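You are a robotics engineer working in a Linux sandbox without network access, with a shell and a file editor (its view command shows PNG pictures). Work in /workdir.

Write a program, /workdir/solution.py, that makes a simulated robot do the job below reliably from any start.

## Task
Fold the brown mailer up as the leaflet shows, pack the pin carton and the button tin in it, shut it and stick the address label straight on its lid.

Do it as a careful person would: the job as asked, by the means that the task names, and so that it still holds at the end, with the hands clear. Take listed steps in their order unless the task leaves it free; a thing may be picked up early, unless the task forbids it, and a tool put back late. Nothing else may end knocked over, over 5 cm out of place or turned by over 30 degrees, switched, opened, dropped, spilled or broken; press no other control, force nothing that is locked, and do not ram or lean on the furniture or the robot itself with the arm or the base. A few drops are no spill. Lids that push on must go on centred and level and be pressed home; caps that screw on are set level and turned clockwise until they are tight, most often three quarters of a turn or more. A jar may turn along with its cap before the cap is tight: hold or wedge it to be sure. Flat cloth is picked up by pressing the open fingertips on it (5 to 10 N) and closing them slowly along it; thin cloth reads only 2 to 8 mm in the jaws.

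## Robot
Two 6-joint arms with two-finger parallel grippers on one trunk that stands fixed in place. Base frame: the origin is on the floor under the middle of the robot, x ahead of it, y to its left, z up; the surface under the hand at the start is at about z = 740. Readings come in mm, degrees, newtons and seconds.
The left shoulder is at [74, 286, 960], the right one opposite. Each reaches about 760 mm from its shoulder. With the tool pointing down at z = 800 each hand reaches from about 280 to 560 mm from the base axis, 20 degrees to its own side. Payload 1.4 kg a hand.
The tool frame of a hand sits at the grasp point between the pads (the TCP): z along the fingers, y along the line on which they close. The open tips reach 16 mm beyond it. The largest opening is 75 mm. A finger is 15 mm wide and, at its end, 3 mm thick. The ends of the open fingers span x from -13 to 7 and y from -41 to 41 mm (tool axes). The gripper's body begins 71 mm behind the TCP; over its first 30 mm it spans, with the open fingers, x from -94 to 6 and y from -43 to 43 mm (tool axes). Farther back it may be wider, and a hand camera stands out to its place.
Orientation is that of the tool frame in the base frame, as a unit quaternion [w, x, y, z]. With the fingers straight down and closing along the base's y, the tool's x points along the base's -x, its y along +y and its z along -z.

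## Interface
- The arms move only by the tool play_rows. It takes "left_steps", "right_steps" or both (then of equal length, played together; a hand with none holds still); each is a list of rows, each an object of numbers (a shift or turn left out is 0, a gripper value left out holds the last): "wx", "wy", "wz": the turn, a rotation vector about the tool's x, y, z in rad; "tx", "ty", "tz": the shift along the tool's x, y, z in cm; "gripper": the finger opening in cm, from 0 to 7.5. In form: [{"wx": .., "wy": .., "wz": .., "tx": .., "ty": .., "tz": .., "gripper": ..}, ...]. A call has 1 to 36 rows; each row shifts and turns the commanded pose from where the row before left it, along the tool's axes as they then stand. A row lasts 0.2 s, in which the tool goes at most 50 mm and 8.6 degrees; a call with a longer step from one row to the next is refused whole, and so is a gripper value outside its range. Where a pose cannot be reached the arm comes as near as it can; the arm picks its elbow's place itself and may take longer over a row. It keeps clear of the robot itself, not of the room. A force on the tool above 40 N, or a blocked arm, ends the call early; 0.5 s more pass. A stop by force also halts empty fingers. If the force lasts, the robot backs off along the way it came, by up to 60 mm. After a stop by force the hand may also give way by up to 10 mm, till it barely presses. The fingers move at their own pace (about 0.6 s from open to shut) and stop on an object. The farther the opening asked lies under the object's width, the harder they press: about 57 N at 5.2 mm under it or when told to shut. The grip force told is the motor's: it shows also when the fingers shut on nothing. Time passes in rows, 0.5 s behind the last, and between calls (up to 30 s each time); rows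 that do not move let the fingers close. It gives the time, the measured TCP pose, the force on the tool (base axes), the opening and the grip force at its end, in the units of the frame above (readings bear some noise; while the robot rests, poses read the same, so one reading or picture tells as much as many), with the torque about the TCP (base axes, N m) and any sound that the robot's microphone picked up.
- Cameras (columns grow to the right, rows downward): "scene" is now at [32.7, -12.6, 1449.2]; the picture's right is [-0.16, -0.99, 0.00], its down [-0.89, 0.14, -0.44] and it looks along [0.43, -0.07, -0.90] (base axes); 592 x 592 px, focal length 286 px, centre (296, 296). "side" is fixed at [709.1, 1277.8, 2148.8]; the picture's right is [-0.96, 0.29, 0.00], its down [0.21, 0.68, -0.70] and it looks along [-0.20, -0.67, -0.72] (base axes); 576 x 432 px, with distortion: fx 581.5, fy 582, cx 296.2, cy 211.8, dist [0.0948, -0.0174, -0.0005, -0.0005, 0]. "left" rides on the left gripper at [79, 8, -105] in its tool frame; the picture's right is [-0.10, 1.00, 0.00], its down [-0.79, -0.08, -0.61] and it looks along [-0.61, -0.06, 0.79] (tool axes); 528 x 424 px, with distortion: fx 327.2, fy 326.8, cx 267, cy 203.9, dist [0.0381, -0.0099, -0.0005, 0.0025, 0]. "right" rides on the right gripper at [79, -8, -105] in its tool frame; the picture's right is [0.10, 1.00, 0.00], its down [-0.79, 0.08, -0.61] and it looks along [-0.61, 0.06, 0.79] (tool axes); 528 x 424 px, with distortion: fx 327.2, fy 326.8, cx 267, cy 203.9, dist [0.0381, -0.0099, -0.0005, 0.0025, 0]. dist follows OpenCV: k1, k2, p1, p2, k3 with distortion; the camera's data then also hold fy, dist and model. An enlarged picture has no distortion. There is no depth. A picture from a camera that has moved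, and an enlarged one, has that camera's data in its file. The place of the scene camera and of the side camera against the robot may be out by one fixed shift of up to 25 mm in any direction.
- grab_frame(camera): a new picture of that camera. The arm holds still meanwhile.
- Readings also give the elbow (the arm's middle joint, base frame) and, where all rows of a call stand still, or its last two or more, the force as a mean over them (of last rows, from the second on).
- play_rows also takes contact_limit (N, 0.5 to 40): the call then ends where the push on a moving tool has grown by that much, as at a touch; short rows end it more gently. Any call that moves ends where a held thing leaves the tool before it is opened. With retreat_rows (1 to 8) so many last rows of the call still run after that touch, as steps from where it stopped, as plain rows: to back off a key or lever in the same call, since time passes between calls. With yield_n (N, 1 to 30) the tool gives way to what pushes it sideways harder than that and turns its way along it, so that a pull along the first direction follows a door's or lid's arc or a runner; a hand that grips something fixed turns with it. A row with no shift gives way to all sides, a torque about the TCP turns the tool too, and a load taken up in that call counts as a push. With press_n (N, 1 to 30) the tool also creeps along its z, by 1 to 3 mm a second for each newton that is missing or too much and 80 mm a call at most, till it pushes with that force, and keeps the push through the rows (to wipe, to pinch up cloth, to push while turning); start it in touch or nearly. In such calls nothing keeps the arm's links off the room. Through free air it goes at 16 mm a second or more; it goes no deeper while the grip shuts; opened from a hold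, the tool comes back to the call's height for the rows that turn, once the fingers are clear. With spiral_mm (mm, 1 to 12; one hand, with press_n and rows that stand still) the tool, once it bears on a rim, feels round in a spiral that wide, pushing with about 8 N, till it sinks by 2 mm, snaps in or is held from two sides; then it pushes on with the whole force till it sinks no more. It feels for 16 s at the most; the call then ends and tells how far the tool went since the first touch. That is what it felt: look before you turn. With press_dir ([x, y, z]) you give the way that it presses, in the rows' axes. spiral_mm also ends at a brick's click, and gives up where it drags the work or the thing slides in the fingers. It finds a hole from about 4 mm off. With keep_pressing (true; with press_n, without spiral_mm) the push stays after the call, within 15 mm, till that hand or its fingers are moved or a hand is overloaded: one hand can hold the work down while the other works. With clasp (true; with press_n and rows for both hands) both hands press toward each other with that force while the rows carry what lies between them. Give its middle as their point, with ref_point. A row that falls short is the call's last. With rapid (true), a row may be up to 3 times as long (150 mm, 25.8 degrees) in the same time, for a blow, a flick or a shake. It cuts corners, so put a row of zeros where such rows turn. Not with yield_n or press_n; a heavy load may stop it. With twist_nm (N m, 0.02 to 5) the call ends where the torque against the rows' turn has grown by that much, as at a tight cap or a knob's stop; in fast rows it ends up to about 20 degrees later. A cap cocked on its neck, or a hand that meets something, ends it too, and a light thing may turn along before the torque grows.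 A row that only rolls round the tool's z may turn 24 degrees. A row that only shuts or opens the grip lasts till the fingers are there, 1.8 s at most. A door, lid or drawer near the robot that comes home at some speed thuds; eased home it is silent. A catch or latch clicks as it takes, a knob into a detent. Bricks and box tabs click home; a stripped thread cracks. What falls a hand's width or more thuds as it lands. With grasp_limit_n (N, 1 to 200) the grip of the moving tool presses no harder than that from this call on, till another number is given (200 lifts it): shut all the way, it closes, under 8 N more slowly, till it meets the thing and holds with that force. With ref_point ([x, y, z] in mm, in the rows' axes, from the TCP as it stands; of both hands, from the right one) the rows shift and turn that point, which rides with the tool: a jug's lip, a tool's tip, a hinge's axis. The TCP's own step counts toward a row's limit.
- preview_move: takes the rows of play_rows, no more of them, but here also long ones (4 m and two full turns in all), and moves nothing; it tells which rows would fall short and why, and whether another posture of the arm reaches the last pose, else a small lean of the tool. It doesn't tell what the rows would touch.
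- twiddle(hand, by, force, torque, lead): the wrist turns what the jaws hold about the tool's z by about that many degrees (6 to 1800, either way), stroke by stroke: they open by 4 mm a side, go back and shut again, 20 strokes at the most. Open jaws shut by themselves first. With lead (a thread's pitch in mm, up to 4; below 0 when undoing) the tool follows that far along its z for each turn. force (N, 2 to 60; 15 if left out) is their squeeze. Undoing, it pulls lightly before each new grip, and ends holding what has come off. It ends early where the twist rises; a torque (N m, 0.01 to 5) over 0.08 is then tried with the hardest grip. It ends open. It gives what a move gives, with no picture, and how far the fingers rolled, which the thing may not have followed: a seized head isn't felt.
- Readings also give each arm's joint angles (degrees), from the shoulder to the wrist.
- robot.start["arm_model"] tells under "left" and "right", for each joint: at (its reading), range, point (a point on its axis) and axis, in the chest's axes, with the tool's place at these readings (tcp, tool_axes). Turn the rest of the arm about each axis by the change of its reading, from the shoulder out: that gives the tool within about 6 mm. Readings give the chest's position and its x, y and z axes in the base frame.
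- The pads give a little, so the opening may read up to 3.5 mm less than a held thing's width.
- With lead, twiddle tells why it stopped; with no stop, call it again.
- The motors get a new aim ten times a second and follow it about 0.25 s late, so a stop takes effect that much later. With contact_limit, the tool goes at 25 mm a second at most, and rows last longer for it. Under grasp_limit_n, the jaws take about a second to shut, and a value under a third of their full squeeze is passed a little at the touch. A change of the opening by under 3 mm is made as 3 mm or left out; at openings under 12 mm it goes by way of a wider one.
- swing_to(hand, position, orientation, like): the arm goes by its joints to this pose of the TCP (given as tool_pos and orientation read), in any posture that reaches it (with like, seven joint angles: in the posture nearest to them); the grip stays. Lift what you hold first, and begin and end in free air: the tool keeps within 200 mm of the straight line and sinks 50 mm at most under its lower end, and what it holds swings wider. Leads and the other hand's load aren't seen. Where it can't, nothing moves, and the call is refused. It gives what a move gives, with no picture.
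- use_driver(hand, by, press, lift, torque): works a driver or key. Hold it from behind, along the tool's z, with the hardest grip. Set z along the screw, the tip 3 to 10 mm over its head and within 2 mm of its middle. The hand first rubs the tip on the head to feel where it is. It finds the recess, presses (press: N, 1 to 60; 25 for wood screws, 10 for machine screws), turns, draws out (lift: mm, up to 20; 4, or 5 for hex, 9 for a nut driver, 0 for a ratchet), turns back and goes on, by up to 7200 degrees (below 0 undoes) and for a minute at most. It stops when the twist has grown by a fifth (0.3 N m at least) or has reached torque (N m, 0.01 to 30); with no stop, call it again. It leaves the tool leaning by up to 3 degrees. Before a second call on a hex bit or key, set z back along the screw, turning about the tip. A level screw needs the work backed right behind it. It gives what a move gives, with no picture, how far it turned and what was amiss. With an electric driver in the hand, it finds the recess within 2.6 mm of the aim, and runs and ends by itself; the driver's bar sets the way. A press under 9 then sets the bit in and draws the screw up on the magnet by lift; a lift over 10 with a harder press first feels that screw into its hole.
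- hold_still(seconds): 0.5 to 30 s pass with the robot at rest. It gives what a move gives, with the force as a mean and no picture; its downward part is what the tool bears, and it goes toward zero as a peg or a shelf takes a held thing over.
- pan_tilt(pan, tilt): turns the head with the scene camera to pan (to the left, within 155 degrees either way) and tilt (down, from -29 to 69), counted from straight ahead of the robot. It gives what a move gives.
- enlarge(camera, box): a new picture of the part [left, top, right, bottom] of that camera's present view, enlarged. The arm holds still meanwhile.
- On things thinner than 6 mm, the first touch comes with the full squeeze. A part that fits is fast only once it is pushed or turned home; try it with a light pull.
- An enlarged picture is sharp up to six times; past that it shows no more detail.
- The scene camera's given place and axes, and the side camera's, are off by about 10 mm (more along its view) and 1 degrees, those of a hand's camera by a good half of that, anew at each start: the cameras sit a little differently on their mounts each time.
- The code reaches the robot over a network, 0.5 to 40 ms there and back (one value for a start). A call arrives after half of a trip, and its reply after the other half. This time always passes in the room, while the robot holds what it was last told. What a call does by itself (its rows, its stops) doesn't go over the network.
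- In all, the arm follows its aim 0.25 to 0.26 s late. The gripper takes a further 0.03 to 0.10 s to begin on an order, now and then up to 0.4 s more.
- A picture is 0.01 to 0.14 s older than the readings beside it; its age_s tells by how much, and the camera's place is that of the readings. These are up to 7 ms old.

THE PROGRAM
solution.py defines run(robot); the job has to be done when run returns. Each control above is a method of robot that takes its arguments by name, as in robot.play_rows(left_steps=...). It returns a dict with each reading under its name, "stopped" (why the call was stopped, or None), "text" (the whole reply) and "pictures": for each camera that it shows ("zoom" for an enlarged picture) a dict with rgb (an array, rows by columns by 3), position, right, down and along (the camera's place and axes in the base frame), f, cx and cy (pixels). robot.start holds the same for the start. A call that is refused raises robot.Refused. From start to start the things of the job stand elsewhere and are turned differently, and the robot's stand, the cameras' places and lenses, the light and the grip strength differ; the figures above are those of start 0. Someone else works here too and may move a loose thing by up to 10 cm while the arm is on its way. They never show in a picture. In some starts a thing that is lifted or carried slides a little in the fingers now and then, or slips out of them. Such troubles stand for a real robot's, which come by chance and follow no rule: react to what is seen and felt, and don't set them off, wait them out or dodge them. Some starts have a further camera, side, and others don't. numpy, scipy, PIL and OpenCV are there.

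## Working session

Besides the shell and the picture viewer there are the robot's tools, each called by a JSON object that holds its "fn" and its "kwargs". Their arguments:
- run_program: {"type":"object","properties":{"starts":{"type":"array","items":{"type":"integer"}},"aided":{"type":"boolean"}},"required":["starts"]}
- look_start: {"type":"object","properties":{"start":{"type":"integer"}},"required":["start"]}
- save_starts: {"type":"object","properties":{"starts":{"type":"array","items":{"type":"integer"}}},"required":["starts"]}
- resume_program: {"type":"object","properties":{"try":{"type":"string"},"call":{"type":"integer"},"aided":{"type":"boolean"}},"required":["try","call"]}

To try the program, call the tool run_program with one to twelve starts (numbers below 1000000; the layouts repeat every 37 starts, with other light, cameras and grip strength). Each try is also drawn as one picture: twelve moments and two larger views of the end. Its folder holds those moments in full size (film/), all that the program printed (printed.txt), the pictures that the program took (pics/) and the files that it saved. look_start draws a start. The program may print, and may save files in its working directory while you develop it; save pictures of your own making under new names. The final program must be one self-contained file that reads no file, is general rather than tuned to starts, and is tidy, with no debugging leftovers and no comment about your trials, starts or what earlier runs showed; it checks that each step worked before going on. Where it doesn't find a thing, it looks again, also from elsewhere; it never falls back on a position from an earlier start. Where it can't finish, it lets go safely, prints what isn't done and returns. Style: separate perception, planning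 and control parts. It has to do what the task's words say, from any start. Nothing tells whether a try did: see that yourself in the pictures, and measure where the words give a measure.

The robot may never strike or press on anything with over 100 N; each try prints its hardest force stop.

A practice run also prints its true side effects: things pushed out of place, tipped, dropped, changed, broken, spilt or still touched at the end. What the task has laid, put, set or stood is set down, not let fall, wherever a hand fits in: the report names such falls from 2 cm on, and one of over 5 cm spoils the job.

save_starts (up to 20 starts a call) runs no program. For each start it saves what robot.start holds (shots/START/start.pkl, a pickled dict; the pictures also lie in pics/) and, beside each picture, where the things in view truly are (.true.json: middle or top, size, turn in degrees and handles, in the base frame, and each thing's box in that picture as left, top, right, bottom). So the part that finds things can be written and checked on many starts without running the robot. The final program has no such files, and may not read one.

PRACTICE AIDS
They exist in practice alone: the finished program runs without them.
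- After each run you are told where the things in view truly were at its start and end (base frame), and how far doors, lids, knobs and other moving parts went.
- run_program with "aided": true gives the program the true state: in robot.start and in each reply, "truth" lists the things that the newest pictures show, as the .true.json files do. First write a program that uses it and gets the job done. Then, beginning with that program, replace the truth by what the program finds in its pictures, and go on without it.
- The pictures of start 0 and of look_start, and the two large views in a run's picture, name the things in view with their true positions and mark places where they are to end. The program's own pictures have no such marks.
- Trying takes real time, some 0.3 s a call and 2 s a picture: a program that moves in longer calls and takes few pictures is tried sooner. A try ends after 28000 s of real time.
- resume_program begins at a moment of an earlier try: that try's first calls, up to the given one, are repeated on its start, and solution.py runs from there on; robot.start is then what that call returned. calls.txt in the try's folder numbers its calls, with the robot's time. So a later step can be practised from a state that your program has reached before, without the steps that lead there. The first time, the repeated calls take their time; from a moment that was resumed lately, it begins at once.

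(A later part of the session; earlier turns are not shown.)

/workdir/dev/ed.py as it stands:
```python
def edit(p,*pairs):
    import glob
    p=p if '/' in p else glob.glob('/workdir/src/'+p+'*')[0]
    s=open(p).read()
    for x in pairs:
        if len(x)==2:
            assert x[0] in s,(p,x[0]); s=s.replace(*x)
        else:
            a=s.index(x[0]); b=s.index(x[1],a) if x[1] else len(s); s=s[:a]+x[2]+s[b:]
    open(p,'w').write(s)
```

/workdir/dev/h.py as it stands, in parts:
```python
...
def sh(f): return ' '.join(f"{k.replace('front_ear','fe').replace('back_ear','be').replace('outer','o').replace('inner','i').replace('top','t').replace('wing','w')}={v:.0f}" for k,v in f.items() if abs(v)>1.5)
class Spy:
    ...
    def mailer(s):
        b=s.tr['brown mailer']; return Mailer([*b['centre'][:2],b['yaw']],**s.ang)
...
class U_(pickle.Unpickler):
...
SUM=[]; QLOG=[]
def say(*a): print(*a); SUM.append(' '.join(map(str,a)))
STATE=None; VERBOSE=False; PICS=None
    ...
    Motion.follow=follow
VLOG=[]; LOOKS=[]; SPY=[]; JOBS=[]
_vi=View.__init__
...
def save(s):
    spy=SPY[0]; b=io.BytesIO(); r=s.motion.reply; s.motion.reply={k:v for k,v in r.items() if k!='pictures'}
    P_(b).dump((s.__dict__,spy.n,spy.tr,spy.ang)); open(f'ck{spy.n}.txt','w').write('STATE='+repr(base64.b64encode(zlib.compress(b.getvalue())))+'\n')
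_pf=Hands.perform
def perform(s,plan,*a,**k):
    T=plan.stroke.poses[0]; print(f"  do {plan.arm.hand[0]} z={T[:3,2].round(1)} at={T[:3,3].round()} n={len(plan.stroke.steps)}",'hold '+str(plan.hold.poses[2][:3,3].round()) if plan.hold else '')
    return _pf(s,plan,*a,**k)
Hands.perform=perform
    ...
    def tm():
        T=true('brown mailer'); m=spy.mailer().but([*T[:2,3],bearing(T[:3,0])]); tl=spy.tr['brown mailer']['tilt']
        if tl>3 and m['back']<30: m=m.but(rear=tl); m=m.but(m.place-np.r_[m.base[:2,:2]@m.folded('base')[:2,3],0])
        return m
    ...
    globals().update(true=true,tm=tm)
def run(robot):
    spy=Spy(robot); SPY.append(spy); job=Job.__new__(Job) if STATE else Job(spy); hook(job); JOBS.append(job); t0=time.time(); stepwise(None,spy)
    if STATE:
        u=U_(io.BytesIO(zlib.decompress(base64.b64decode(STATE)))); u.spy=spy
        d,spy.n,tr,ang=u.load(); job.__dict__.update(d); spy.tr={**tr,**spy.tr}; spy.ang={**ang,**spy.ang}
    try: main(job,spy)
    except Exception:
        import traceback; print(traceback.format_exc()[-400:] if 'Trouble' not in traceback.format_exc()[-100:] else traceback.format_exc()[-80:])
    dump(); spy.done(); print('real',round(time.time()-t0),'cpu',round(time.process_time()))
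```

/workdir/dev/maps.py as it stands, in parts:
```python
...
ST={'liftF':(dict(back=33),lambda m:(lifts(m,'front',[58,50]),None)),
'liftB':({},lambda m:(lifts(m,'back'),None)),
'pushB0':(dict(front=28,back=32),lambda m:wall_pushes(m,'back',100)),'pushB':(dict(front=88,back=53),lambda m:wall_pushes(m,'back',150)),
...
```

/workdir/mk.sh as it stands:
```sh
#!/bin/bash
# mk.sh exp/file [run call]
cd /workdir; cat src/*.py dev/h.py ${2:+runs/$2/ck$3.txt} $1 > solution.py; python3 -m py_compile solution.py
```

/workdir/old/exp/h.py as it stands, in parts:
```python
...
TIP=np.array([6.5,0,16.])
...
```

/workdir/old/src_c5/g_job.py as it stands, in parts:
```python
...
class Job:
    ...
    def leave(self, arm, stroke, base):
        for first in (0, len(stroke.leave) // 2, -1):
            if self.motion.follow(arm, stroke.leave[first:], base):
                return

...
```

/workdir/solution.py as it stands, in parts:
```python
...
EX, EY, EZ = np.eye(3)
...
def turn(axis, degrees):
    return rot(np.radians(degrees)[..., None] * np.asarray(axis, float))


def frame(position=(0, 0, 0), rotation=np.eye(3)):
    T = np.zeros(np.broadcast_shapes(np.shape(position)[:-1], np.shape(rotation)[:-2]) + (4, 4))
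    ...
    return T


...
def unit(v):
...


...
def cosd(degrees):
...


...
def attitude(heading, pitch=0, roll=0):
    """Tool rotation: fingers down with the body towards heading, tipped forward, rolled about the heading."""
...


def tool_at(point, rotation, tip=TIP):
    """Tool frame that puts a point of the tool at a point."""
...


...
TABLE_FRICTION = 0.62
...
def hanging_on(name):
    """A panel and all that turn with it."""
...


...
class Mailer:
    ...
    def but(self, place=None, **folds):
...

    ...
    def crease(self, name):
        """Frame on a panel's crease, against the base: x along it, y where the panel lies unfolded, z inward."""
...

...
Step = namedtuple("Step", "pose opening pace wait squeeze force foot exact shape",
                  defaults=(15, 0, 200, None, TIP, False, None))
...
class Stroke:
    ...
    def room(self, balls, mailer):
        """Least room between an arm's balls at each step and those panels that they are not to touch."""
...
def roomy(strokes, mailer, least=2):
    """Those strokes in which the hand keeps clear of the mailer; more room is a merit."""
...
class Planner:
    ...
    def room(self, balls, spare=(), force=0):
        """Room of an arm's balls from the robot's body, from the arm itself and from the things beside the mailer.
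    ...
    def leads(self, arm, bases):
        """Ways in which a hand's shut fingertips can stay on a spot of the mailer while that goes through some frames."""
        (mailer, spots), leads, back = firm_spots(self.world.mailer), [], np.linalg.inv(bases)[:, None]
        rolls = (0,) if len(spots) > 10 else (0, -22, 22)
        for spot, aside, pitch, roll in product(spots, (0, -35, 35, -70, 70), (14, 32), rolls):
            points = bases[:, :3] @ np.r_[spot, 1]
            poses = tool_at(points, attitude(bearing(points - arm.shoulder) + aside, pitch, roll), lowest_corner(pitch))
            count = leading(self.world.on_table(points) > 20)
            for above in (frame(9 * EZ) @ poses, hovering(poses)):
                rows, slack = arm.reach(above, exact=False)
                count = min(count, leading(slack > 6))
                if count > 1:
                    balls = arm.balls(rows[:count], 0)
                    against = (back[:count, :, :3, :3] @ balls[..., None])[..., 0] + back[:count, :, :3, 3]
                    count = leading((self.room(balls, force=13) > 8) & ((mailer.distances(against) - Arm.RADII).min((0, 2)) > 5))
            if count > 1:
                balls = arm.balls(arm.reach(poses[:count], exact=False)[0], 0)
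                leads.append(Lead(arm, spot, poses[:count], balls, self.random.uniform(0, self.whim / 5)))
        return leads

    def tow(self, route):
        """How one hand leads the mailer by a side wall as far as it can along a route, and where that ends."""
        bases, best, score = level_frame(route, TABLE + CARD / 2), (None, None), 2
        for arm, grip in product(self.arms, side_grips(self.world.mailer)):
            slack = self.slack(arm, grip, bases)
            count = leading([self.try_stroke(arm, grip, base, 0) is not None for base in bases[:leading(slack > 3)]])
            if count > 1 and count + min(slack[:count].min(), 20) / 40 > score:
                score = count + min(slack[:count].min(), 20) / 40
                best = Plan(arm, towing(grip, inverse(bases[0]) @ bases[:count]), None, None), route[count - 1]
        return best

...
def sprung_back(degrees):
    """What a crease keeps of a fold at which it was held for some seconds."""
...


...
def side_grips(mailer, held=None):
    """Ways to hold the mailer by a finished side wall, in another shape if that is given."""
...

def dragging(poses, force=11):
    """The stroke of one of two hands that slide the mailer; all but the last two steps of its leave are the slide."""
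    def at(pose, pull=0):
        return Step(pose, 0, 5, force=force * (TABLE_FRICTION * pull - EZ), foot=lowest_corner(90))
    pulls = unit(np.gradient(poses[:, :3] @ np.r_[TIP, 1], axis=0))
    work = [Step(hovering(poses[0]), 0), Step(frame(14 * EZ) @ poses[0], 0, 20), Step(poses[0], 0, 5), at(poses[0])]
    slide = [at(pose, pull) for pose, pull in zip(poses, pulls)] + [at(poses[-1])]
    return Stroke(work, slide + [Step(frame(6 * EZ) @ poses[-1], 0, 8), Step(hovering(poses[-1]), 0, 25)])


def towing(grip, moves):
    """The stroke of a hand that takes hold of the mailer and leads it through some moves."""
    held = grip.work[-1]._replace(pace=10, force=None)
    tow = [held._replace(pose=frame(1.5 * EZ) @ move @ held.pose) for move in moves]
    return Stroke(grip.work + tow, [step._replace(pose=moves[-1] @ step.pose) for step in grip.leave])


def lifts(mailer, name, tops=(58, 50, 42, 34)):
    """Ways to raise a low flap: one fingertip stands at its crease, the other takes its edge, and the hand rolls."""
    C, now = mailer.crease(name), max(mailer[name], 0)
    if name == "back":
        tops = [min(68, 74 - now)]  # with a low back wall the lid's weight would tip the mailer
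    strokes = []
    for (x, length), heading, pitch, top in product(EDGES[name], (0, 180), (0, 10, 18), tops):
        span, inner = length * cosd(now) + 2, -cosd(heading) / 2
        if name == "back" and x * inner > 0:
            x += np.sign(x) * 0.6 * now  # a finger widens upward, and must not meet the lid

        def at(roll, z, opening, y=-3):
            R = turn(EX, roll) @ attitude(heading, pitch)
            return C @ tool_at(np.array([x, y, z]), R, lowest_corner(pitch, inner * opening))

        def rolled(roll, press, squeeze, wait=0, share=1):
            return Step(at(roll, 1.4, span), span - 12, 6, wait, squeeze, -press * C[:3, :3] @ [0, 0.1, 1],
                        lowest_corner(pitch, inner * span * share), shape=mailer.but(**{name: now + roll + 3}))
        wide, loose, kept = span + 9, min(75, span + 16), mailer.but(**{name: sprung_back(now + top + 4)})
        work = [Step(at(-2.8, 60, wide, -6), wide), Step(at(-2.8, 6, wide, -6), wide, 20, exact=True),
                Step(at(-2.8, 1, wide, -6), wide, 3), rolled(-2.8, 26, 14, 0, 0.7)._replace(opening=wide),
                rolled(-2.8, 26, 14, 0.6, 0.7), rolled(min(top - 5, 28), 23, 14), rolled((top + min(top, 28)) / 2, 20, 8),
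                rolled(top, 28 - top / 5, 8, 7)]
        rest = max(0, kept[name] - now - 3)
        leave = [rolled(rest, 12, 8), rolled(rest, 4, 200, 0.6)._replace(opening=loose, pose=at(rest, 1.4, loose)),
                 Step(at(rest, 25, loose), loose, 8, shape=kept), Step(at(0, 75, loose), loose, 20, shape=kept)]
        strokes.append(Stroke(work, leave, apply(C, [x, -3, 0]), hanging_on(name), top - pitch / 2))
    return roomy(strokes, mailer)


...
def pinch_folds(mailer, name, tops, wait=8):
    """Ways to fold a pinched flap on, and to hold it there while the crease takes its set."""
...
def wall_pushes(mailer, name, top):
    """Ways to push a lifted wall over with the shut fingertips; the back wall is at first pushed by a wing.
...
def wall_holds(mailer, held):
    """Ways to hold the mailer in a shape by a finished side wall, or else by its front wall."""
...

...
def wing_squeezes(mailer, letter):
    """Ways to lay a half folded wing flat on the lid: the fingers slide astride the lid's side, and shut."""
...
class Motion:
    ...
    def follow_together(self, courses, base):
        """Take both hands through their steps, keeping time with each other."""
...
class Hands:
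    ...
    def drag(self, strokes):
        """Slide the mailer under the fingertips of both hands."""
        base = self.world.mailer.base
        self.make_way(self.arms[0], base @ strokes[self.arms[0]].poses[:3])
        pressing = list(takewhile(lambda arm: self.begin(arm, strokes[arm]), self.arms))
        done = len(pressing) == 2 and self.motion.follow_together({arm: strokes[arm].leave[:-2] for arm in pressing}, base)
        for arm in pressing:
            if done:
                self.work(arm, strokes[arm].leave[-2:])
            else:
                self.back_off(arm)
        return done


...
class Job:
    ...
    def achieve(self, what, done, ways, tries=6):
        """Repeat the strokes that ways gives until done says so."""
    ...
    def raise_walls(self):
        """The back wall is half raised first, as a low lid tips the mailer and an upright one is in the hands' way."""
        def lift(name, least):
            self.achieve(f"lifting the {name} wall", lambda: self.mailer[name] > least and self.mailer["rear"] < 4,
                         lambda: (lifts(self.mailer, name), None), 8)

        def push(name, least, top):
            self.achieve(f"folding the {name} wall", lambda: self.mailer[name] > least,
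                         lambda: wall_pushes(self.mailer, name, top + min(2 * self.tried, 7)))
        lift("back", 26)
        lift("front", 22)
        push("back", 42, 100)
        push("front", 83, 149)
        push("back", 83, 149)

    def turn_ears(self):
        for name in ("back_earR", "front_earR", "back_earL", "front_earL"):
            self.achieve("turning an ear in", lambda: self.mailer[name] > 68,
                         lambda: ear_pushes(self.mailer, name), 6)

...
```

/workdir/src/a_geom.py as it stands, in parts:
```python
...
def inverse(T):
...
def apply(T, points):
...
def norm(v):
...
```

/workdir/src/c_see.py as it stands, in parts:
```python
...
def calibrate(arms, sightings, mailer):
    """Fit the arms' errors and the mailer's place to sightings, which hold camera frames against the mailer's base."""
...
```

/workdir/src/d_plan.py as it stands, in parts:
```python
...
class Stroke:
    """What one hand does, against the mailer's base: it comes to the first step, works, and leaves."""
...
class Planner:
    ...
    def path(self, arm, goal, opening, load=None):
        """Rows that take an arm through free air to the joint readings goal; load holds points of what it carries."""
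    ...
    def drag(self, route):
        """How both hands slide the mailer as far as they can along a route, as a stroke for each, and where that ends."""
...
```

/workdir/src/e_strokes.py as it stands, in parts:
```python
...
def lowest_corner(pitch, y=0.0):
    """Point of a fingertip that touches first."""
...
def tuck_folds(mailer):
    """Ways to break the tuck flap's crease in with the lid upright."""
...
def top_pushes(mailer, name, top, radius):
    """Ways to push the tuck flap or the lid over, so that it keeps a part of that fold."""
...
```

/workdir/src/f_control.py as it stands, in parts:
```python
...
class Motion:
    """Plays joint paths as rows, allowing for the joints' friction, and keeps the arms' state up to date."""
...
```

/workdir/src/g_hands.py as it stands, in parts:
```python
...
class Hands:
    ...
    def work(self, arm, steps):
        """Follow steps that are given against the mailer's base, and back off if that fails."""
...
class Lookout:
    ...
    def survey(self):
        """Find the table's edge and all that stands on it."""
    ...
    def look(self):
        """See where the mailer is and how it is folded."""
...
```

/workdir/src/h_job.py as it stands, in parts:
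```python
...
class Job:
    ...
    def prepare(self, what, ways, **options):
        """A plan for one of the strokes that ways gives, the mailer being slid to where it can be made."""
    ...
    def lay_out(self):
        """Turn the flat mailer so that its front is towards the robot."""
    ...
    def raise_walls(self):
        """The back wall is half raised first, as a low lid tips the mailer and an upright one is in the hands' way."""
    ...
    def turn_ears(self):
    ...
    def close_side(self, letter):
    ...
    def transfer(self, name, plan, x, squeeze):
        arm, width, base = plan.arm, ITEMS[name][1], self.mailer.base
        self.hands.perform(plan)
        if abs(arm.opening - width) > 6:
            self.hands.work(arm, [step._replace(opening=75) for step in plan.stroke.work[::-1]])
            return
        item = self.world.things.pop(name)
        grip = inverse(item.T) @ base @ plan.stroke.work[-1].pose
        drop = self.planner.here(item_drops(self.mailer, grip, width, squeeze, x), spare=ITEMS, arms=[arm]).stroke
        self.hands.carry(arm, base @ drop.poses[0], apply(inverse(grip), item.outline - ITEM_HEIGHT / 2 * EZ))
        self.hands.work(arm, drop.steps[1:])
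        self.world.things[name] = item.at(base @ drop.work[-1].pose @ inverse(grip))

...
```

View /workdir/runs/112_start4/film.png

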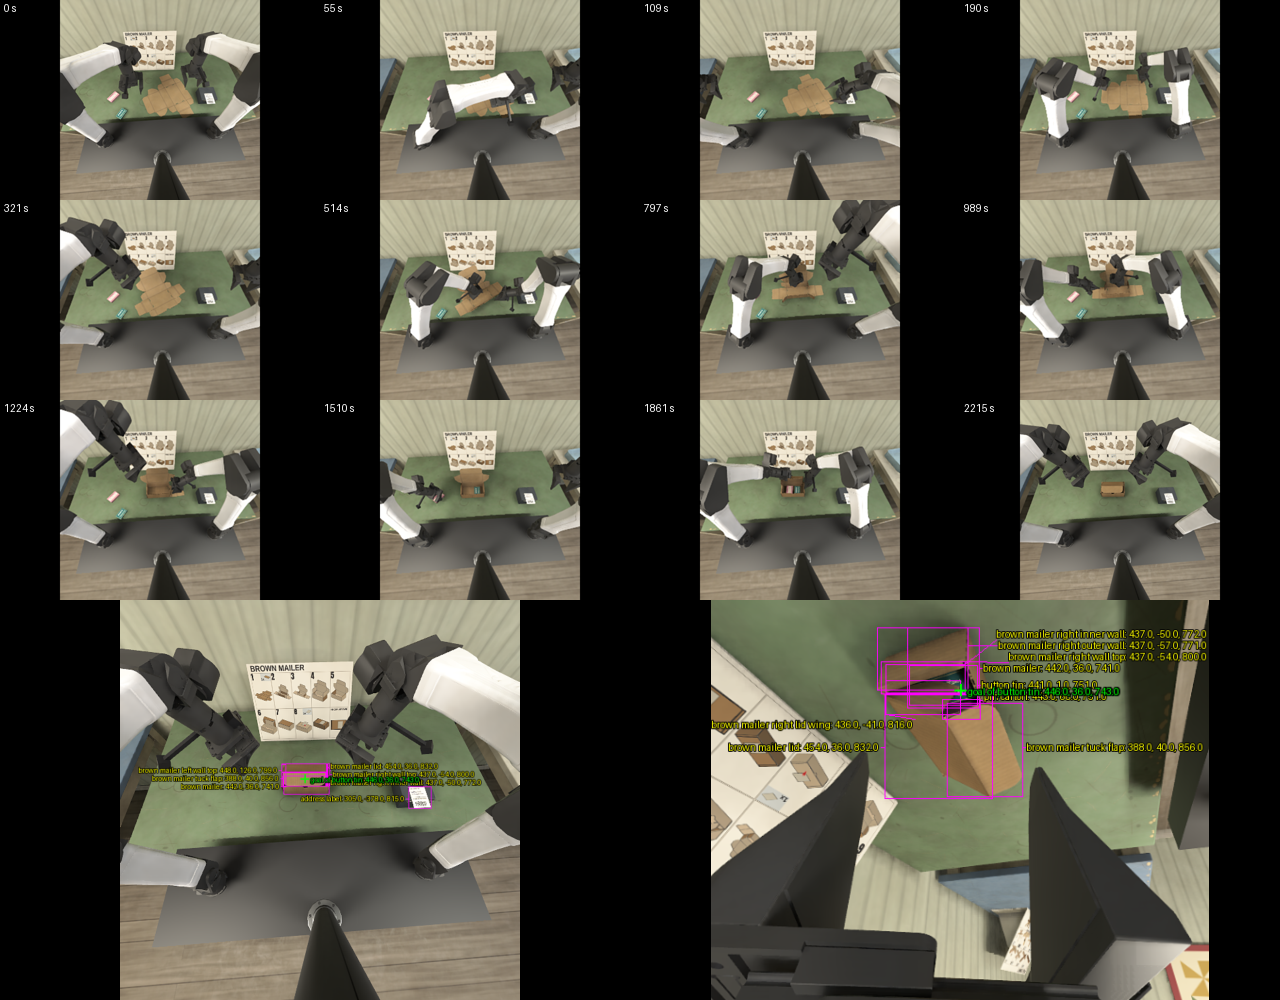

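```bash
cd /workdir && python3 - <<'E'
import sys; sys.path.insert(0,'dev')
from ed import edit
edit('h',("        self.hands.work(arm, drop.steps[1:])","        self.hands.work(arm, [step._replace(opening=0) for step in drop.work[1:]] + drop.leave)"))
edit('/workdir/dev/h.py',("VLOG=[]; LOOKS","""_rd=Motion.read; TR=open('trace.txt','w'); OLD={}
def _read(s,r):
    before=[a.q.copy() for a in s.arms]; op=[a.opening for a in s.arms]; _rd(s,r); spy=SPY[0]; j=JOBS[0]
    if j.mailer is None or j.world.label is None: return
    m=tm() if spy.tr else j.mailer; iB=inverse(m.base); o=f'{spy.n} t={spy.t:.0f}'
    for a,q,w in zip(s.arms,before,op):
        if abs(a.q-q).max()>.004 or abs(a.opening-w)>1:
            o+=f" {a.hand[0]} tip={apply(iB@a.pose,TIP).round()} e={(iB[:3,:3]@(apply(a.pose,TIP)-apply(a.aimed,TIP))).round()} F={(iB[:3,:3]@r[a.hand+'_ft_force']).round()} w={a.opening:.0f}"
    if spy.tr: o+=f" B={m.place.round()},{spy.tr['brown mailer']['tilt']} "+' '.join(sh({k:99}).replace('99',f'{v:.0f}') for k,v in spy.seen.items() if abs(v-OLD.get(k,0))>1.5); OLD.update({k:v for k,v in spy.seen.items() if abs(v-OLD.get(k,0))>1.5})
    print(re.sub(r'\\.(?=[ \\]])','',re.sub(' +',' ',o)).replace('[ ','['),r['stopped'] or '',file=TR,flush=True)
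Motion.read=_read
VLOG=[]; LOOKS"""),("def say(*a): print(*a);","def say(*a): print(*a); print(*a,file=TR);"),
("T=plan.stroke.poses[0]; print(f\"  do","T=plan.stroke.poses[0]; print(file=TR,end='\\n',*(f\"  do"),("if plan.hold else '')\n    return _pf","if plan.hold else ''))\n    return _pf"))
E
cat > exp/w1.py <<'E'
def main(j,spy):
    D=dragging; p0=j.mailer.place.copy(); 
    ft=Motion.follow_together
    def f2(s,c,b):
        m0=tm(); a0=[apply(inverse(m0.base)@a.pose,lowest_corner(90)) for a in s.arms]; w0=[apply(a.pose,TIP) for a in s.arms]; t=spy.t; ok=ft(s,c,b); m1=tm()
        print('  T',round(spy.t-t,1),*[f"| at {p.round()} went {norm(apply(a.pose,TIP)-w):.0f} slip {norm((apply(inverse(m1.base)@a.pose,lowest_corner(90))-p)[:2]):.0f} lag {(apply(a.pose,TIP)-apply(b@c[a][-1].pose,TIP)).round()}" for a,p,w in zip(s.arms,a0,w0)]); return ok
    Motion.follow_together=f2
    for k,(force,pace) in enumerate(((11,5),(11,20),(6,20),(6,5),(16,20),(8,35))):
        def dr(poses):
            s=D(poses,force); return Stroke(s.work,[x._replace(pace=pace) for x in s.leave[:-2]]+s.leave[-2:])
        globals()['dragging']=dr
        goal=np.array([420,-130,5]) if k%2==0 else p0
        route=np.linspace(j.mailer.place,goal,6); strokes,place=j.planner.drag(route); a=j.mailer.place
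        j.hands.drag(strokes); spy.grab_frame(camera='scene'); j.world.mailer=tm(); print(force,pace,'asked',place-a,'got',tm().place-a,[round(s.poses[0][2,2],2) for s in strokes.values()])
E
./mk.sh exp/w1.py 112_start0 93
```

```text
(no output)
```

{"fn": "resume_program", "kwargs": {"try": "112_start0", "call": 93, "aided": true}}

```text
start 0: the program ran to its end; ended at 343 s after 50 calls; force stops 0; side effects: none; picture: runs/113_start0/film.png
truly, at the start (base frame, mm): brown mailer middle [450.0, -156.0, 741.0], turned 57.0 degrees; pin carton middle [350.0, 340.0, 748.0], turned 53.0 degrees; brown mailer inside top [446.0, -154.0, 743.0], turned 57.0 degrees; button tin middle [272.0, 108.0, 748.0], turned 127.0 degrees; address label middle [279.0, -444.0, 815.0], turned -59.0 degrees; brown mailer left back ear middle [320.0, -207.0, 741.0], turned to 0.0 degrees (shut 90.0, open 0.0); brown mailer left outer wall middle [383.0, -259.0, 741.0], turned to -0.0 degrees (shut 90.0, open 0.0); brown mailer tuck flap middle [246.0, -25.0, 741.0], turned to -0.0 degrees (shut 90.0, open 0.0); brown mailer left wall top middle [366.0, -286.0, 741.0], turned to 0.0 degrees (shut 90.0, open 0.0); brown mailer right lid wing middle [367.0, 20.0, 741.0], turned to 0.0 degrees (shut 90.0, open 0.0); brown mailer left lid wing middle [255.0, -153.0, 741.0], turned to 0.0 degrees (shut 90.0, open 0.0); brown mailer back wall middle [380.0, -111.0, 741.0], turned to -0.0 degrees (shut 90.0, open 0.0); brown mailer left inner wall middle [348.0, -313.0, 741.0], turned to 0.0 degrees (shut 90.0, open 0.0); brown mailer lid middle [312.0, -67.0, 741.0], turned to -0.0 degrees (shut 90.0, open 0.0); brown mailer left front ear middle [457.0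, -296.0, 741.0], turned to -0.0 degrees (shut 90.0, open 0.0); brown mailer right back ear middle [443.0, -17.0, 741.0], turned to 0.0 degrees (shut 90.0, open 0.0)
truly, at the end (base frame, mm): brown mailer middle [449.0, -153.0, 742.0], turned 47.0 degrees; pin carton middle [350.0, 340.0, 748.0], turned 53.0 degrees; brown mailer inside top [446.0, -150.0, 743.0], turned 47.0 degrees; button tin middle [248.0, 122.0, 748.0], turned 104.0 degrees; address label middle [279.0, -444.0, 815.0], turned -59.0 degrees; brown mailer right lid wing middle [400.0, 36.0, 742.0], turned to 0.0 degrees (shut 90.0, open 0.0); brown mailer left inner wall middle [321.0, -288.0, 742.0], turned to 0.1 degrees (shut 90.0, open 0.0); brown mailer right back ear middle [468.0, -14.0, 742.0], turned to 0.0 degrees (shut 90.0, open 0.0); brown mailer left wall top middle [343.0, -265.0, 742.0], turned to -0.1 degrees (shut 90.0, open 0.0); brown mailer left outer wall middle [365.0, -242.0, 742.0], turned to 0.0 degrees (shut 90.0, open 0.0); label feeder middle [314.0, -424.0, 777.0], turned -59.0 degrees; brown mailer left front ear middle [431.0, -291.0, 742.0], turned to 0.0 degrees (shut 90.0, open 0.0); brown mailer lid middle [330.0, -40.0, 742.0], turned to 0.0 degrees (shut 90.0, open 0.0); brown mailer back wall middle [389.0, -96.0, 742.0], turned to -0.0 degrees (shut 90.0, open 0.0); brown mailer right outer wall middle [533.0, -64.0, 742.0], turned to 0.0 degrees (shut 90.0, open 0.0); brown mailer right wall top middle [556.0, -40.0, 742.0], turned to -0.0 degrees (shut 90.0, open 0.0)
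truly, parts that move: brown mailer left back ear turns from 90 (shut) to 0 (open) degrees: 0 at the start, 0 to 0 on the way, 0 at the end; brown mailer left outer wall turns from 90 (shut) to 0 (open) degrees: -0 at the start, -0 to -0 on the way, 0 at the end; brown mailer tuck flap turns from 90 (shut) to 0 (open) degrees: -0 at the start, -0 to -0 on the way, 0 at the end; brown mailer left wall top turns from 90 (shut) to 0 (open) degrees: 0 at the start, -0.2 to 0 on the way, -0.1 at the end; brown mailer right lid wing turns from 90 (shut) to 0 (open) degrees: 0 at the start, 0 to 0 on the way, 0 at the end; brown mailer left lid wing turns from 90 (shut) to 0 (open) degrees: 0 at the start, 0 to 0 on the way, -0 at the end; brown mailer back wall turns from 90 (shut) to 0 (open) degrees: -0 at the start, -0 to -0 on the way, -0 at the end; brown mailer left inner wall turns from 90 (shut) to 0 (open) degrees: 0 at the start, 0 to 0.2 on the way, 0.1 at the end
  T 12.3 | at [100. 174.   1.] went 166 slip 13 lag [15. -7. -1.] | at [-117.  -78.    1.] went 157 slip 11 lag [3. 3. 1.]
11 5 asked [-28.9  22.  -52.6] got [-20.2  17.8 -51. ] [-0.97, -0.97]
  T 4.1 | at [112.  84.  -2.] went 94 slip 17 lag [-1.  7. -2.] | at [-185.   -1.    2.] went 163 slip 20 lag [-16.  17.   1.]
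11 20 asked [ 20.2 -17.8  51. ] got [ 15.1 -11.8  40. ] [-0.85, -0.97]
  T 3.8 | at [101. 172.   1.] went 127 slip 13 lag [ 9. -5.  0.] | at [-117.  -79.    2.] went 117 slip 19 lag [13. -1.  2.]
6 20 asked [-23.8  16.  -41.6] got [ -9.1   9.9 -36. ] [-0.97, -0.97]
  T 10.9 | at [114.  83.  -0.] went 89 slip 18 lag [ 3.  2. -0.] | at [-185.   -1.    2.] went 154 slip 23 lag [-12.  11.   1.]
6 5 asked [ 14.2 -15.8  47. ] got [ 12.1 -11.9  37. ] [-0.85, -0.97]
  T 3.9 | at [101. 174.  -0.] went 146 slip 9 lag [ 27. -12.  -1.] | at [-117.  -78.    1.] went 132 slip 10 lag [3. 3. 1.]
16 20 asked [-26.8  18.  -42.6] got [-14.1  12.8 -43. ] [-0.97, -0.97]
  T 3.5 | at [113.  83.  -0.] went 101 slip 20 lag [ 2.  4. -1.] | at [-184.   -2.    2.] went 166 slip 17 lag [-13.  17.   1.]
8 35 asked [ 16.2 -16.8  53. ] got [ 15.2 -13.8  43. ] [-0.85, -0.97]
real 212 cpu 5
```

```bash
cd /workdir && python3 - <<'E'
import sys; sys.path.insert(0,'dev')
from ed import edit
edit('e',("""        strokes.append(Stroke(work, leave, apply(C, [x, -3, 0]), hanging_on(name), top - pitch / 2))
    return roomy(strokes, mailer)
""","""        if name == "back":  # a pat on the side wall, in case the mailer has tipped onto its lid
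            leave += [Step(at(0, z, 0, -40), 0, pace, shape=kept) for z, pace in ((70, 20), (0, 9), (10, 4), (70, 20))]
        strokes.append(Stroke(work, leave, apply(C, [x, -3, 0]), hanging_on(name), top - pitch / 2))
    return roomy(strokes, mailer)


def front_folds(mailer):
    \"\"\"Ways to fold the half raised front wall over: one fingertip stands in its crease, the fingers shut, and the hand rolls.\"\"\"
    C, strokes = mailer.crease("front"), []
    for x, heading, pitch, top in product((-70, -35, 35, 70), (0, 180), (0, 12, 24, 36), (59, 52, 45, 38)):
        def at(roll, z, opening, press=0, y=-2, **options):
            tip = lowest_corner(pitch, -cosd(heading) * opening / 2)
            pose = C @ frame(x * EX, turn(EX, roll)) @ tool_at(np.array([0, y, z]), attitude(heading, pitch), tip)
            return Step(pose, opening, force=-press * EZ, foot=tip, **options)

        def rolled(roll, **options):
            return at(roll, 3 + roll / 10, 0, 6 + roll / 5, 0, shape=mailer.but(front=90 + roll), **options)
        wide, kept = min(75, 58 * cosd(mailer["front"]) + 26), mailer.but(front=sprung_back(90 + top))
        work = [at(0, 75, wide, y=-12), at(0, 9, wide, y=-12, exact=True), at(0, 2, wide, y=-5, pace=3),
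                at(0, 2, 0, y=0, pace=2, squeeze=25, shape=mailer.but(front=90)), rolled(0, wait=0.4), rolled(top / 2), rolled(top, wait=9)]
        leave = [rolled(top / 2), rolled(0), at(0, 8, 34, y=-10, shape=kept, wait=0.4), at(0, 75, 34, y=-10, shape=kept)]
        strokes.append(Stroke(work, leave, apply(C, [x, -3, 0]), hanging_on("front"), 3 * top - pitch / 4))
    return roomy(strokes, mailer)
"""),
("""        return Step(pose, 0, 5, force=force * (TABLE_FRICTION * pull - EZ), foot=lowest_corner(90))""",
"""        return Step(pose, 0, 5 + 10 * np.any(pull), force=force * (TABLE_FRICTION * pull - EZ), foot=lowest_corner(90))"""),
("def dragging(poses, force=11):","def dragging(poses, force=13):"),
("all but the last two steps of its leave are the slide","all but the last three steps of its leave are the slide"),
("def towing(grip, moves):","def lifts(",'''def lid_holds(mailer):
    """Ways to hold the shut mailer under two fingertips."""
    strokes = []
    for heading, pitch in product(range(0, 360, 20), (7, 22, 36)):
        above, near, on = (Step(tool_at(z * EZ, attitude(heading, pitch), lowest_corner(pitch)), 64, pace)
                           for z, pace in ((115, 15), (68, 15), (58, 4)))
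        strokes.append(Stroke([above, near, on, on._replace(force=-7 * EZ)], [on, above], (), ["lid"]))
    return strokes


def handles(mailer):
    """Ways in which one hand can take hold of the mailer to move it."""
    if mailer["lid"] > 85:
        return lid_holds(mailer)
    return wall_holds(mailer, mailer.but(front=max(mailer["front"], 86))) if mailer["front"] > 60 else []


def towing(grip, moves):
    """The stroke of a hand that takes hold of the mailer and leads it through some moves."""
    held = grip.work[-1]._replace(pace=10)
    poses = moves @ held.pose
    if held.opening:
        pulls = TABLE_FRICTION * norm(held.force) * unit(np.gradient(poses[:, :3, 3], axis=0))
        tow = [held._replace(pose=pose, force=held.force + pull) for pose, pull in zip(poses, pulls)]
    else:
        tow = [held._replace(pose=frame(1.5 * EZ) @ pose, force=None) for pose in poses]
    return Stroke(grip.work + tow, [step._replace(pose=moves[-1] @ step.pose) for step in grip.leave])


'''))
edit('d',("product(self.arms, side_grips(self.world.mailer))","product(self.arms, handles(self.world.mailer))"),("leads the mailer by a side wall as far","leads the mailer as far"),("self.room(balls, force=13)","self.room(balls, force=15)"))
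edit('g',("""        done = len(pressing) == 2 and self.motion.follow_together({arm: strokes[arm].leave[:-2] for arm in pressing}, base)
""","""
        def catching_up(arm):
            last, rest = strokes[arm].leave[-4:-2]
            lag = (apply(last.pose, TIP) - apply(inverse(base) @ arm.pose, TIP)) * [1, 1, 0]
            return [last._replace(pose=frame(unit(lag) * min(norm(lag), 30)) @ last.pose), rest]
        done = (len(pressing) == 2 and self.motion.follow_together({arm: strokes[arm].leave[:-3] for arm in pressing}, base)
                and self.motion.follow_together({arm: catching_up(arm) for arm in pressing}, base))
"""))
edit('h',("        lift(\"back\", 26)","    def turn_ears","""        lift("back", 27)
        lift("front", 39)
        self.achieve("folding the front wall", lambda: self.mailer["front"] > 62, lambda: (front_folds(self.mailer), None), 4)
        push("back", 42, 100)
        push("front", 75, 149)
        push("back", 83, 149)

"""))
edit('/workdir/dev/h.py',("write('STATE='+repr(base64.b64encode(zlib.compress(b.getvalue())))+'\\n')","write('STATE='+repr(base64.b64encode(zlib.compress(b.getvalue())))+'\\n')"),
("def run(robot):\n","STATES={}\ndef run(robot):\n    global STATE; t=robot.start['time_s']; STATE=STATES[min(STATES,key=lambda k:abs(k-t))] if t>1 else None\n"))
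edit('/workdir/dev/maps.py',("'liftB':","""'liftF2':(dict(back=35,front=29),lambda m:(lifts(m,'front',[58,50]),None)),
**{f'sq{b}_{t}':(dict(back=b,front=45),lambda m,t=t:([s for s in front_folds(m) if s.work[-1].shape['front']==90+t],None)) for b in (30,36,53) for t in (59,52,45,38)},
'pushB1':(dict(front=80,back=30),lambda m:wall_pushes(m,'back',100)),
'wing1t':(dict(box,tuck=62),lambda m:(pinch_folds(m,'wingR',[104]),wall_holds(m,m))),
'wing2t':(dict(box,wingR=55,tuck=62),lambda m:(wing_squeezes(m,'R'),wall_holds(m,m))),
'liftB':"""))
E
cat > mk.sh <<'E'
#!/bin/bash
# mk.sh exp/file [run call]...
cd /workdir; f=$1; shift; { cat src/*.py dev/h.py
while [ $# -gt 0 ]; do cat runs/$1/ck$2.txt; echo "STATES[$(awk -v n=$2 '$1==n{print $2}' runs/$1/calls.txt)]=STATE"; shift 2; done; cat $f; } > solution.py; python3 -m py_compile solution.py
E
head -3 runs/113_start0/calls.txt; export OMP_NUM_THREADS=1; time python3 dev/maps.py liftF2 sq30_59 sq36_59 sq36_52 sq36_45 sq53_38 pushB1 wing1t wing2t 2>&1 | tail -100
```

```text
1 4.0 s play_rows
2 7.6 s play_rows
3 7.6 s enlarge
liftF2 48 None
360 rrrrrrr._..llll.. | rrrrrrr._.lllllll | ..rrrr.._.lllllll
400 rrrrrrrr_.lllllll | rrrrrrrr_llllllll | rrrrrrr._llllllll
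440 rrrrrrr._.lllllll | rrrrrrr._.lllllll | rrrrrrr._.lllllll
480 rrrrrr.._...llll. | rrrrrr.._..llllll | .rrrr..._..llllll
sq30_59 28 None
360 rrrrr..._..llllll | rrrrrr.._..llllll | rrrrrr.._...lllll
400 rrrrr..._..llllll | rrrrrr.._..llllll | rrrrrr.._...lllll
440 rrrrr..._..llllll | rrrrr..._...lllll | rrrrrr.._...lllll
480 rrrr...._..llllll | rrrrr..._...lllll | rrrrrr.._....llll
sq36_59 28 None
360 rrrr...._...lllll | rrrrr..._...lllll | rrrrr..._....llll
400 rrrr...._..llllll | rrrrr..._...lllll | rrrrrr.._....llll
440 rrrr...._...lllll | rrrrr..._...lllll | rrrrr..._....llll
480 rrrr...._...lllll | rrrrr..._...lllll | rrrrr..._....llll
sq36_52 28 None
360 rrrrrr.._..llllll | rrrrrrr._.lllllll | rrrrrr.._..llllll
400 rrrrrr.._.lllllll | rrrrrr.._..llllll | rrrrrrr._..llllll
440 rrrrr..._.lllllll | rrrrrr.._..llllll | rrrrrrr._...lllll
480 rrrrr..._..llllll | rrrrrr.._..llllll | rrrrrr.._...lllll
sq36_45 28 None
360 rrrrrrr._..llllll | rrrrrrr._.lllllll | rrrrrr.._.lllllll
400 rrrrrrrrLllllllll | rrrrrrrr_llllllll | rrrrrrrrRllllllll
440 rrrrrrr._llllllll | rrrrrrrr_llllllll | rrrrrrrr_.lllllll
480 rrrrrrr._.lllllll | rrrrrrr._.lllllll | rrrrrrr._.lllllll
sq53_38 28 None
360 rrrrrrr._.lllllll | rrrrrrr._.lllllll | rrrrrrr._.lllllll
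400 rrrrrrr._llllllll | rrrrrrr._.lllllll | rrrrrrrr_.lllllll
440 rrrrrr.._.lllllll | rrrrrrr._.lllllll | rrrrrrr._..llllll
480 rrrrrr.._.lllllll | rrrrrrr._.lllllll | rrrrrrr._..llllll
pushB1 112 70
360 .rrrrrrrLlllllll. | .rrrrrrrRlllllll. | .rrrrrrrRlllllll.
400 rrrrrrrrLllllllll | rrrrrrrr_llllllll | rrrrrrrrRllllllll
440 rrrrrrr._llllllll | rrrrrrrr_llllllll | rrrrrrrr_.lllllll
480 r.rrrrr._llllllll | rrrrrrr._.lllllll | rrrrrrrr_.lllll.l
wing1t 0 18
360 ........_........ | ........_........ | ........_........
400 ........_........ | ........_........ | ........_........
440 ........_........ | ........_........ | ........_........
480 ........_........ | ........_........ | ........_........
wing2t 3 17
360 r...rrrrRr....... | rrrrrrrrRrr...... | rrrrrrrrRrr......
400 r..rrrrrRr....... | rrrrrrrrRr....... | rrrrrrrrRr.......
440 rrrrrrrrR........ | rrrrrrrrRr....... | rrrrrrrrRr.......
480 rrrrrrrrR........ | rrrrrrrrR........ | rrrrrrrrR........
real	0m26.930s
user	0m37.441s
sys	0m0.237s
```

```bash
cd /workdir && python3 - <<'E'
import sys; sys.path.insert(0,'dev')
from ed import edit
edit('e',("def front_folds(mailer):","def front_folds(mailer, tops=(59, 52, 45)):"),("(0, 12, 24, 36), (59, 52, 45, 38))","(0, 12, 24, 36), tops)"))
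edit('h',("""            route = self.planner.route(lifts(self.mailer, "front", [58]))
            if route is None or norm((route[-1] - route[0]) * [1, 1, 4]) < 70:""","""            route = self.planner.route(front_folds(self.mailer.but(front=45), [59]))
            if route is None or norm((route[-1] - route[0]) * [1, 1, 3]) < 70:"""))
E
cat > exp/w1.py <<'E'
def main(j,spy):
    global VERBOSE,PICS
    if not STATE:
        j.lookout.calibrate(); j.lookout.survey(); j.lookout.look(); j.lay_out(); j.raise_walls(); j.turn_ears(); j.close_side('L'); return
    VERBOSE=True
    j.hands.perform(j.prepare('',lambda:tuck_folds(j.mailer))); j.lookout.look()
    PICS=('scene',)
    j.hands.perform(j.prepare('',lambda:top_pushes(j.mailer,'tuck',116,38))); j.lookout.look()
E
./mk.sh exp/w1.py 112_start4 645
```

```text
(no output)
```

{"fn": "resume_program", "kwargs": {"try": "112_start4", "call": 645, "aided": true}}

```text
start 4: the program ran to its end; ended at 1912 s after 77 calls; force stops 2, the hardest at 48 N; side effects: pc pins was dropped, not set down; pin carton was let fall 7 cm into its place; picture: runs/114_start4/film.png
truly, at the start (base frame, mm): brown mailer middle [403.0, -144.0, 741.0], turned 21.0 degrees; pin carton middle [405.0, 366.0, 748.0], turned 141.0 degrees; brown mailer inside top [401.0, -141.0, 743.0], turned 21.0 degrees; button tin middle [256.0, 284.0, 748.0], turned 147.0 degrees; address label middle [305.0, -378.0, 815.0], turned -91.0 degrees; brown mailer left front ear middle [325.0, -261.0, 741.0], turned to -0.0 degrees (shut 90.0, open 0.0); brown mailer left outer wall middle [288.0, -188.0, 741.0], turned to -0.0 degrees (shut 90.0, open 0.0); brown mailer tuck flap middle [317.0, 82.0, 741.0], turned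 to -0.0 degrees (shut 90.0, open 0.0); brown mailer left wall top middle [258.0, -199.0, 741.0], turned to 0.0 degrees (shut 90.0, open 0.0); brown mailer front wall middle [432.0, -222.0, 741.0], turned to 0.0 degrees (shut 90.0, open 0.0); brown mailer left inner wall middle [228.0, -210.0, 741.0], turned to 0.0 degrees (shut 90.0, open 0.0); label feeder middle [346.0, -378.0, 777.0], turned -91.0 degrees; brown mailer left back ear middle [268.0, -108.0, 741.0], turned to 0.0 degrees (shut 90.0, open 0.0); brown mailer lid middle [345.0, 10.0, 741.0], turned to -0.0 degrees (shut 90.0, open 0.0); brown mailer back wall middle [373.0, -66.0, 741.0], turned to -0.0 degrees (shut 90.0, open 0.0); brown mailer right lid wing middle [441.0, 47.0, 741.0], turned to 0.0 degrees (shut 90.0, open 0.0)
truly, at the end (base frame, mm): brown mailer middle [442.0, 32.0, 741.0], turned -93.0 degrees; pin carton middle [443.0, 63.0, 751.0], turned 175.0 degrees; brown mailer inside top [446.0, 32.0, 743.0], turned -93.0 degrees; button tin middle [440.0, -3.0, 751.0], turned 176.0 degrees; address label middle [305.0, -378.0, 815.0], turned -91.0 degrees; brown mailer tuck flap middle [471.0, 30.0, 922.0], turned to 42.9 degrees (shut 90.0, open 0.0); brown mailer right lid wing middle [467.0, -47.0, 851.0], turned to 103.0 degrees (shut 90.0, open 0.0); brown mailer left lid wing middle [476.0, 113.0, 851.0], turned to 87.3 degrees (shut 90.0, open 0.0); brown mailer right wall top middle [437.0, -58.0, 800.0], turned to 81.4 degrees (shut 90.0, open 0.0); brown mailer left wall top middle [448.0, 122.0, 800.0], turned to 83.3 degrees (shut 90.0, open 0.0); brown mailer lid middle [492.0, 29.0, 852.0], turned to 2.8 degrees (shut 90.0, open 0.0); brown mailer right front ear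 middle [407.0, -56.0, 769.0], turned to 89.5 degrees (shut 90.0, open 0.0); brown mailer left front ear middle [418.0, 124.0, 769.0], turned to 89.5 degrees (shut 90.0, open 0.0); brown mailer right outer wall middle [437.0, -61.0, 771.0], turned to 89.6 degrees (shut 90.0, open 0.0); brown mailer right inner wall middle [437.0, -54.0, 772.0], turned to 97.8 degrees (shut 90.0, open 0.0); brown mailer left outer wall middle [448.0, 125.0, 771.0], turned to 89.6 degrees (shut 90.0, open 0.0)
truly, parts that move: brown mailer left front ear turns from 90 (shut) to 0 (open) degrees: -0 at the start, -73.5 to 140 on the way, 89.5 at the end; brown mailer left outer wall turns from 90 (shut) to 0 (open) degrees: -0 at the start, -0.1 to 90.4 on the way, 89.6 at the end; brown mailer tuck flap turns from 90 (shut) to 0 (open) degrees: -0 at the start, -1.5 to 78.3 on the way, 42.9 at the end; brown mailer left wall top turns from 90 (shut) to 0 (open) degrees: 0 at the start, -0.2 to 98.9 on the way, 83.3 at the end; brown mailer front wall turns from 90 (shut) to 0 (open) degrees: 0 at the start, 0 to 159.5 on the way, 90.1 at the end; brown mailer left inner wall turns from 90 (shut) to 0 (open) degrees: 0 at the start, 0 to 108.5 on the way, 96 at the end; brown mailer left back ear turns from 90 (shut) to 0 (open) degrees: 0 at the start, -55.6 to 146.5 on the way, 89.5 at the end; brown mailer lid turns from 90 (shut) to 0 (open) degrees: -0 at the start, -6.4 to 15.4 on the way, 2.8 at the end
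B=[2. 6.],-1,0 tuck=66
    666 r tip=[ 10.  26. 184.] e=[-1.  1.  2.] F=[ 2. -1. -0.] w=2/50 B=[1. 6.],-1,0 tuck=53
    667 r tip=[ 10.  26. 188.] e=[-0.  1.  1.] F=[-1.  0.  0.] w=2/50 B=[1. 6.],-1,0 tuck=40
    668 r tip=[ 10.  25. 187.] e=[-0. -0.  1.] F=[-1.  0. -3.] w=26/0 B=[1. 6.],-1,0 
    669 r tip=[ 69.   0. 216.] e=[-0. -0.  0.] F=[-1.  2. -1.] w=30/0 B=[1. 6.],-1,0 
    670 l tip=[-92. -17.  34.] e=[0. 1. 0.] F=[-1. -3. -1.] w=9/50 B=[2. 7.],0,0 
    671 l tip=[-90. -15.  35.] e=[2. 2. 1.] F=[2. 2. 0.] w=36/0 B=[2. 7.],0,0 
    672 l tip=[-92. -70.  99.] e=[-0.  1. -0.] F=[ 2.  4. -1.] w=36/0 B=[2. 7.],0,0 
#678 t=1849 [435.  31. -93.] tuck=40 wL=87  
    680 r tip=[ 91. -19.  68.] e=[1. 0. 0.] F=[ 3. -4.  2.] w=0/38 B=[-1.  7.],0,0 
    681 r tip=[ 90. -19.  63.] e=[-0. -0.  2.] F=[ 3. -4.  5.] w=0/37 B=[-1.  7.],0,0 
    682 r tip=[ 93. -23.  59.] e=[-28.  21.  20.] F=[ 1. -1. 21.] w=0/37 B=[-1.  7.],0,0 
    685 l tip=[  1.  39. 208.] e=[0. 1. 0.] F=[-1. -1.  2.] w=0/34 B=[-1.  7.],0,0 
    688 l tip=[  1.  25. 192.] e=[ 0.  1. -2.] F=[ 1.  5. -1.] w=0/34 B=[-1.  7.],0,0 
    690 l tip=[  1.  20. 189.] e=[ 1.  3. -0.] F=[1. 5. 1.] w=0/34 B=[-1.  7.],0,0 tuck=42 lid=3
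    692 l tip=[  0.  17. 185.] e=[1. 6. 2.] F=[2. 5. 1.] w=0/34 B=[-1.  7.],0,0 lid=5
    694 l tip=[  1.  12. 180.] e=[2. 6. 3.] F=[0. 5. 1.] w=0/34 B=[-1.  7.],0,0 tuck=45 lid=7
    696 l tip=[  1.  11. 175.] e=[3. 8. 6.] F=[-0.  2.  4.] w=0/34 B=[-1.  7.],0,0 tuck=46 lid=9
    698 l tip=[  1.  11. 172.] e=[4. 9. 8.] F=[-0.  1.  5.] w=0/34 B=[-1.  7.],0,0 lid=11
    700 l tip=[  2.  13. 169.] e=[ 6. 11. 12.] F=[-1.  1.  5.] w=0/33 B=[-1.  7.],0,0 
    702 l tip=[  3.  15. 166.] e=[ 7. 11. 15.] F=[-1.  1.  6.] w=0/34 B=[-1.  7.],0,0 lid=13
    704 l tip=[  3.  20. 160.] e=[ 6. 13. 15.] F=[-1. -1.  8.] w=0/34 B=[-1.  7.],0,0 tuck=44
    706 l tip=[  0.  12. 165.] e=[2. 9. 5.] F=[ 1.  2. -1.] w=0/34 B=[-1.  7.],0,0 lid=15
    708 l tip=[  1.  12. 176.] e=[1. 5. 1.] F=[ 1.  1. -3.] w=0/34 B=[-1.  7.],0,0 lid=10
    710 l tip=[  3.  21. 194.] e=[ 2.  1. -0.] F=[-0. -6. -1.] w=0/34 B=[-1.  7.],0,0 lid=3
    712 l tip=[-25.  13. 249.] e=[ 2. -0. -2.] F=[ 2. -0. -2.] w=0/34 B=[-1.  7.],0,0 
    714 r tip=[ 90. -19.  64.] e=[-1. -0.  2.] F=[ 2. -2.  2.] w=0/38 B=[-1.  7.],0,0 
    715 r tip=[ 89. -19.  67.] e=[-1.  0. -0.] F=[-1.  3. -2.] w=0/38 B=[-1.  7.],0,0 
    716 r tip=[112. -33. 124.] e=[-1.  2. -1.] F=[-3.  5. -1.] w=0/38 B=[-1.  7.],0,0 
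#722 t=1912  tuck=43  
real 193 cpu 5
```

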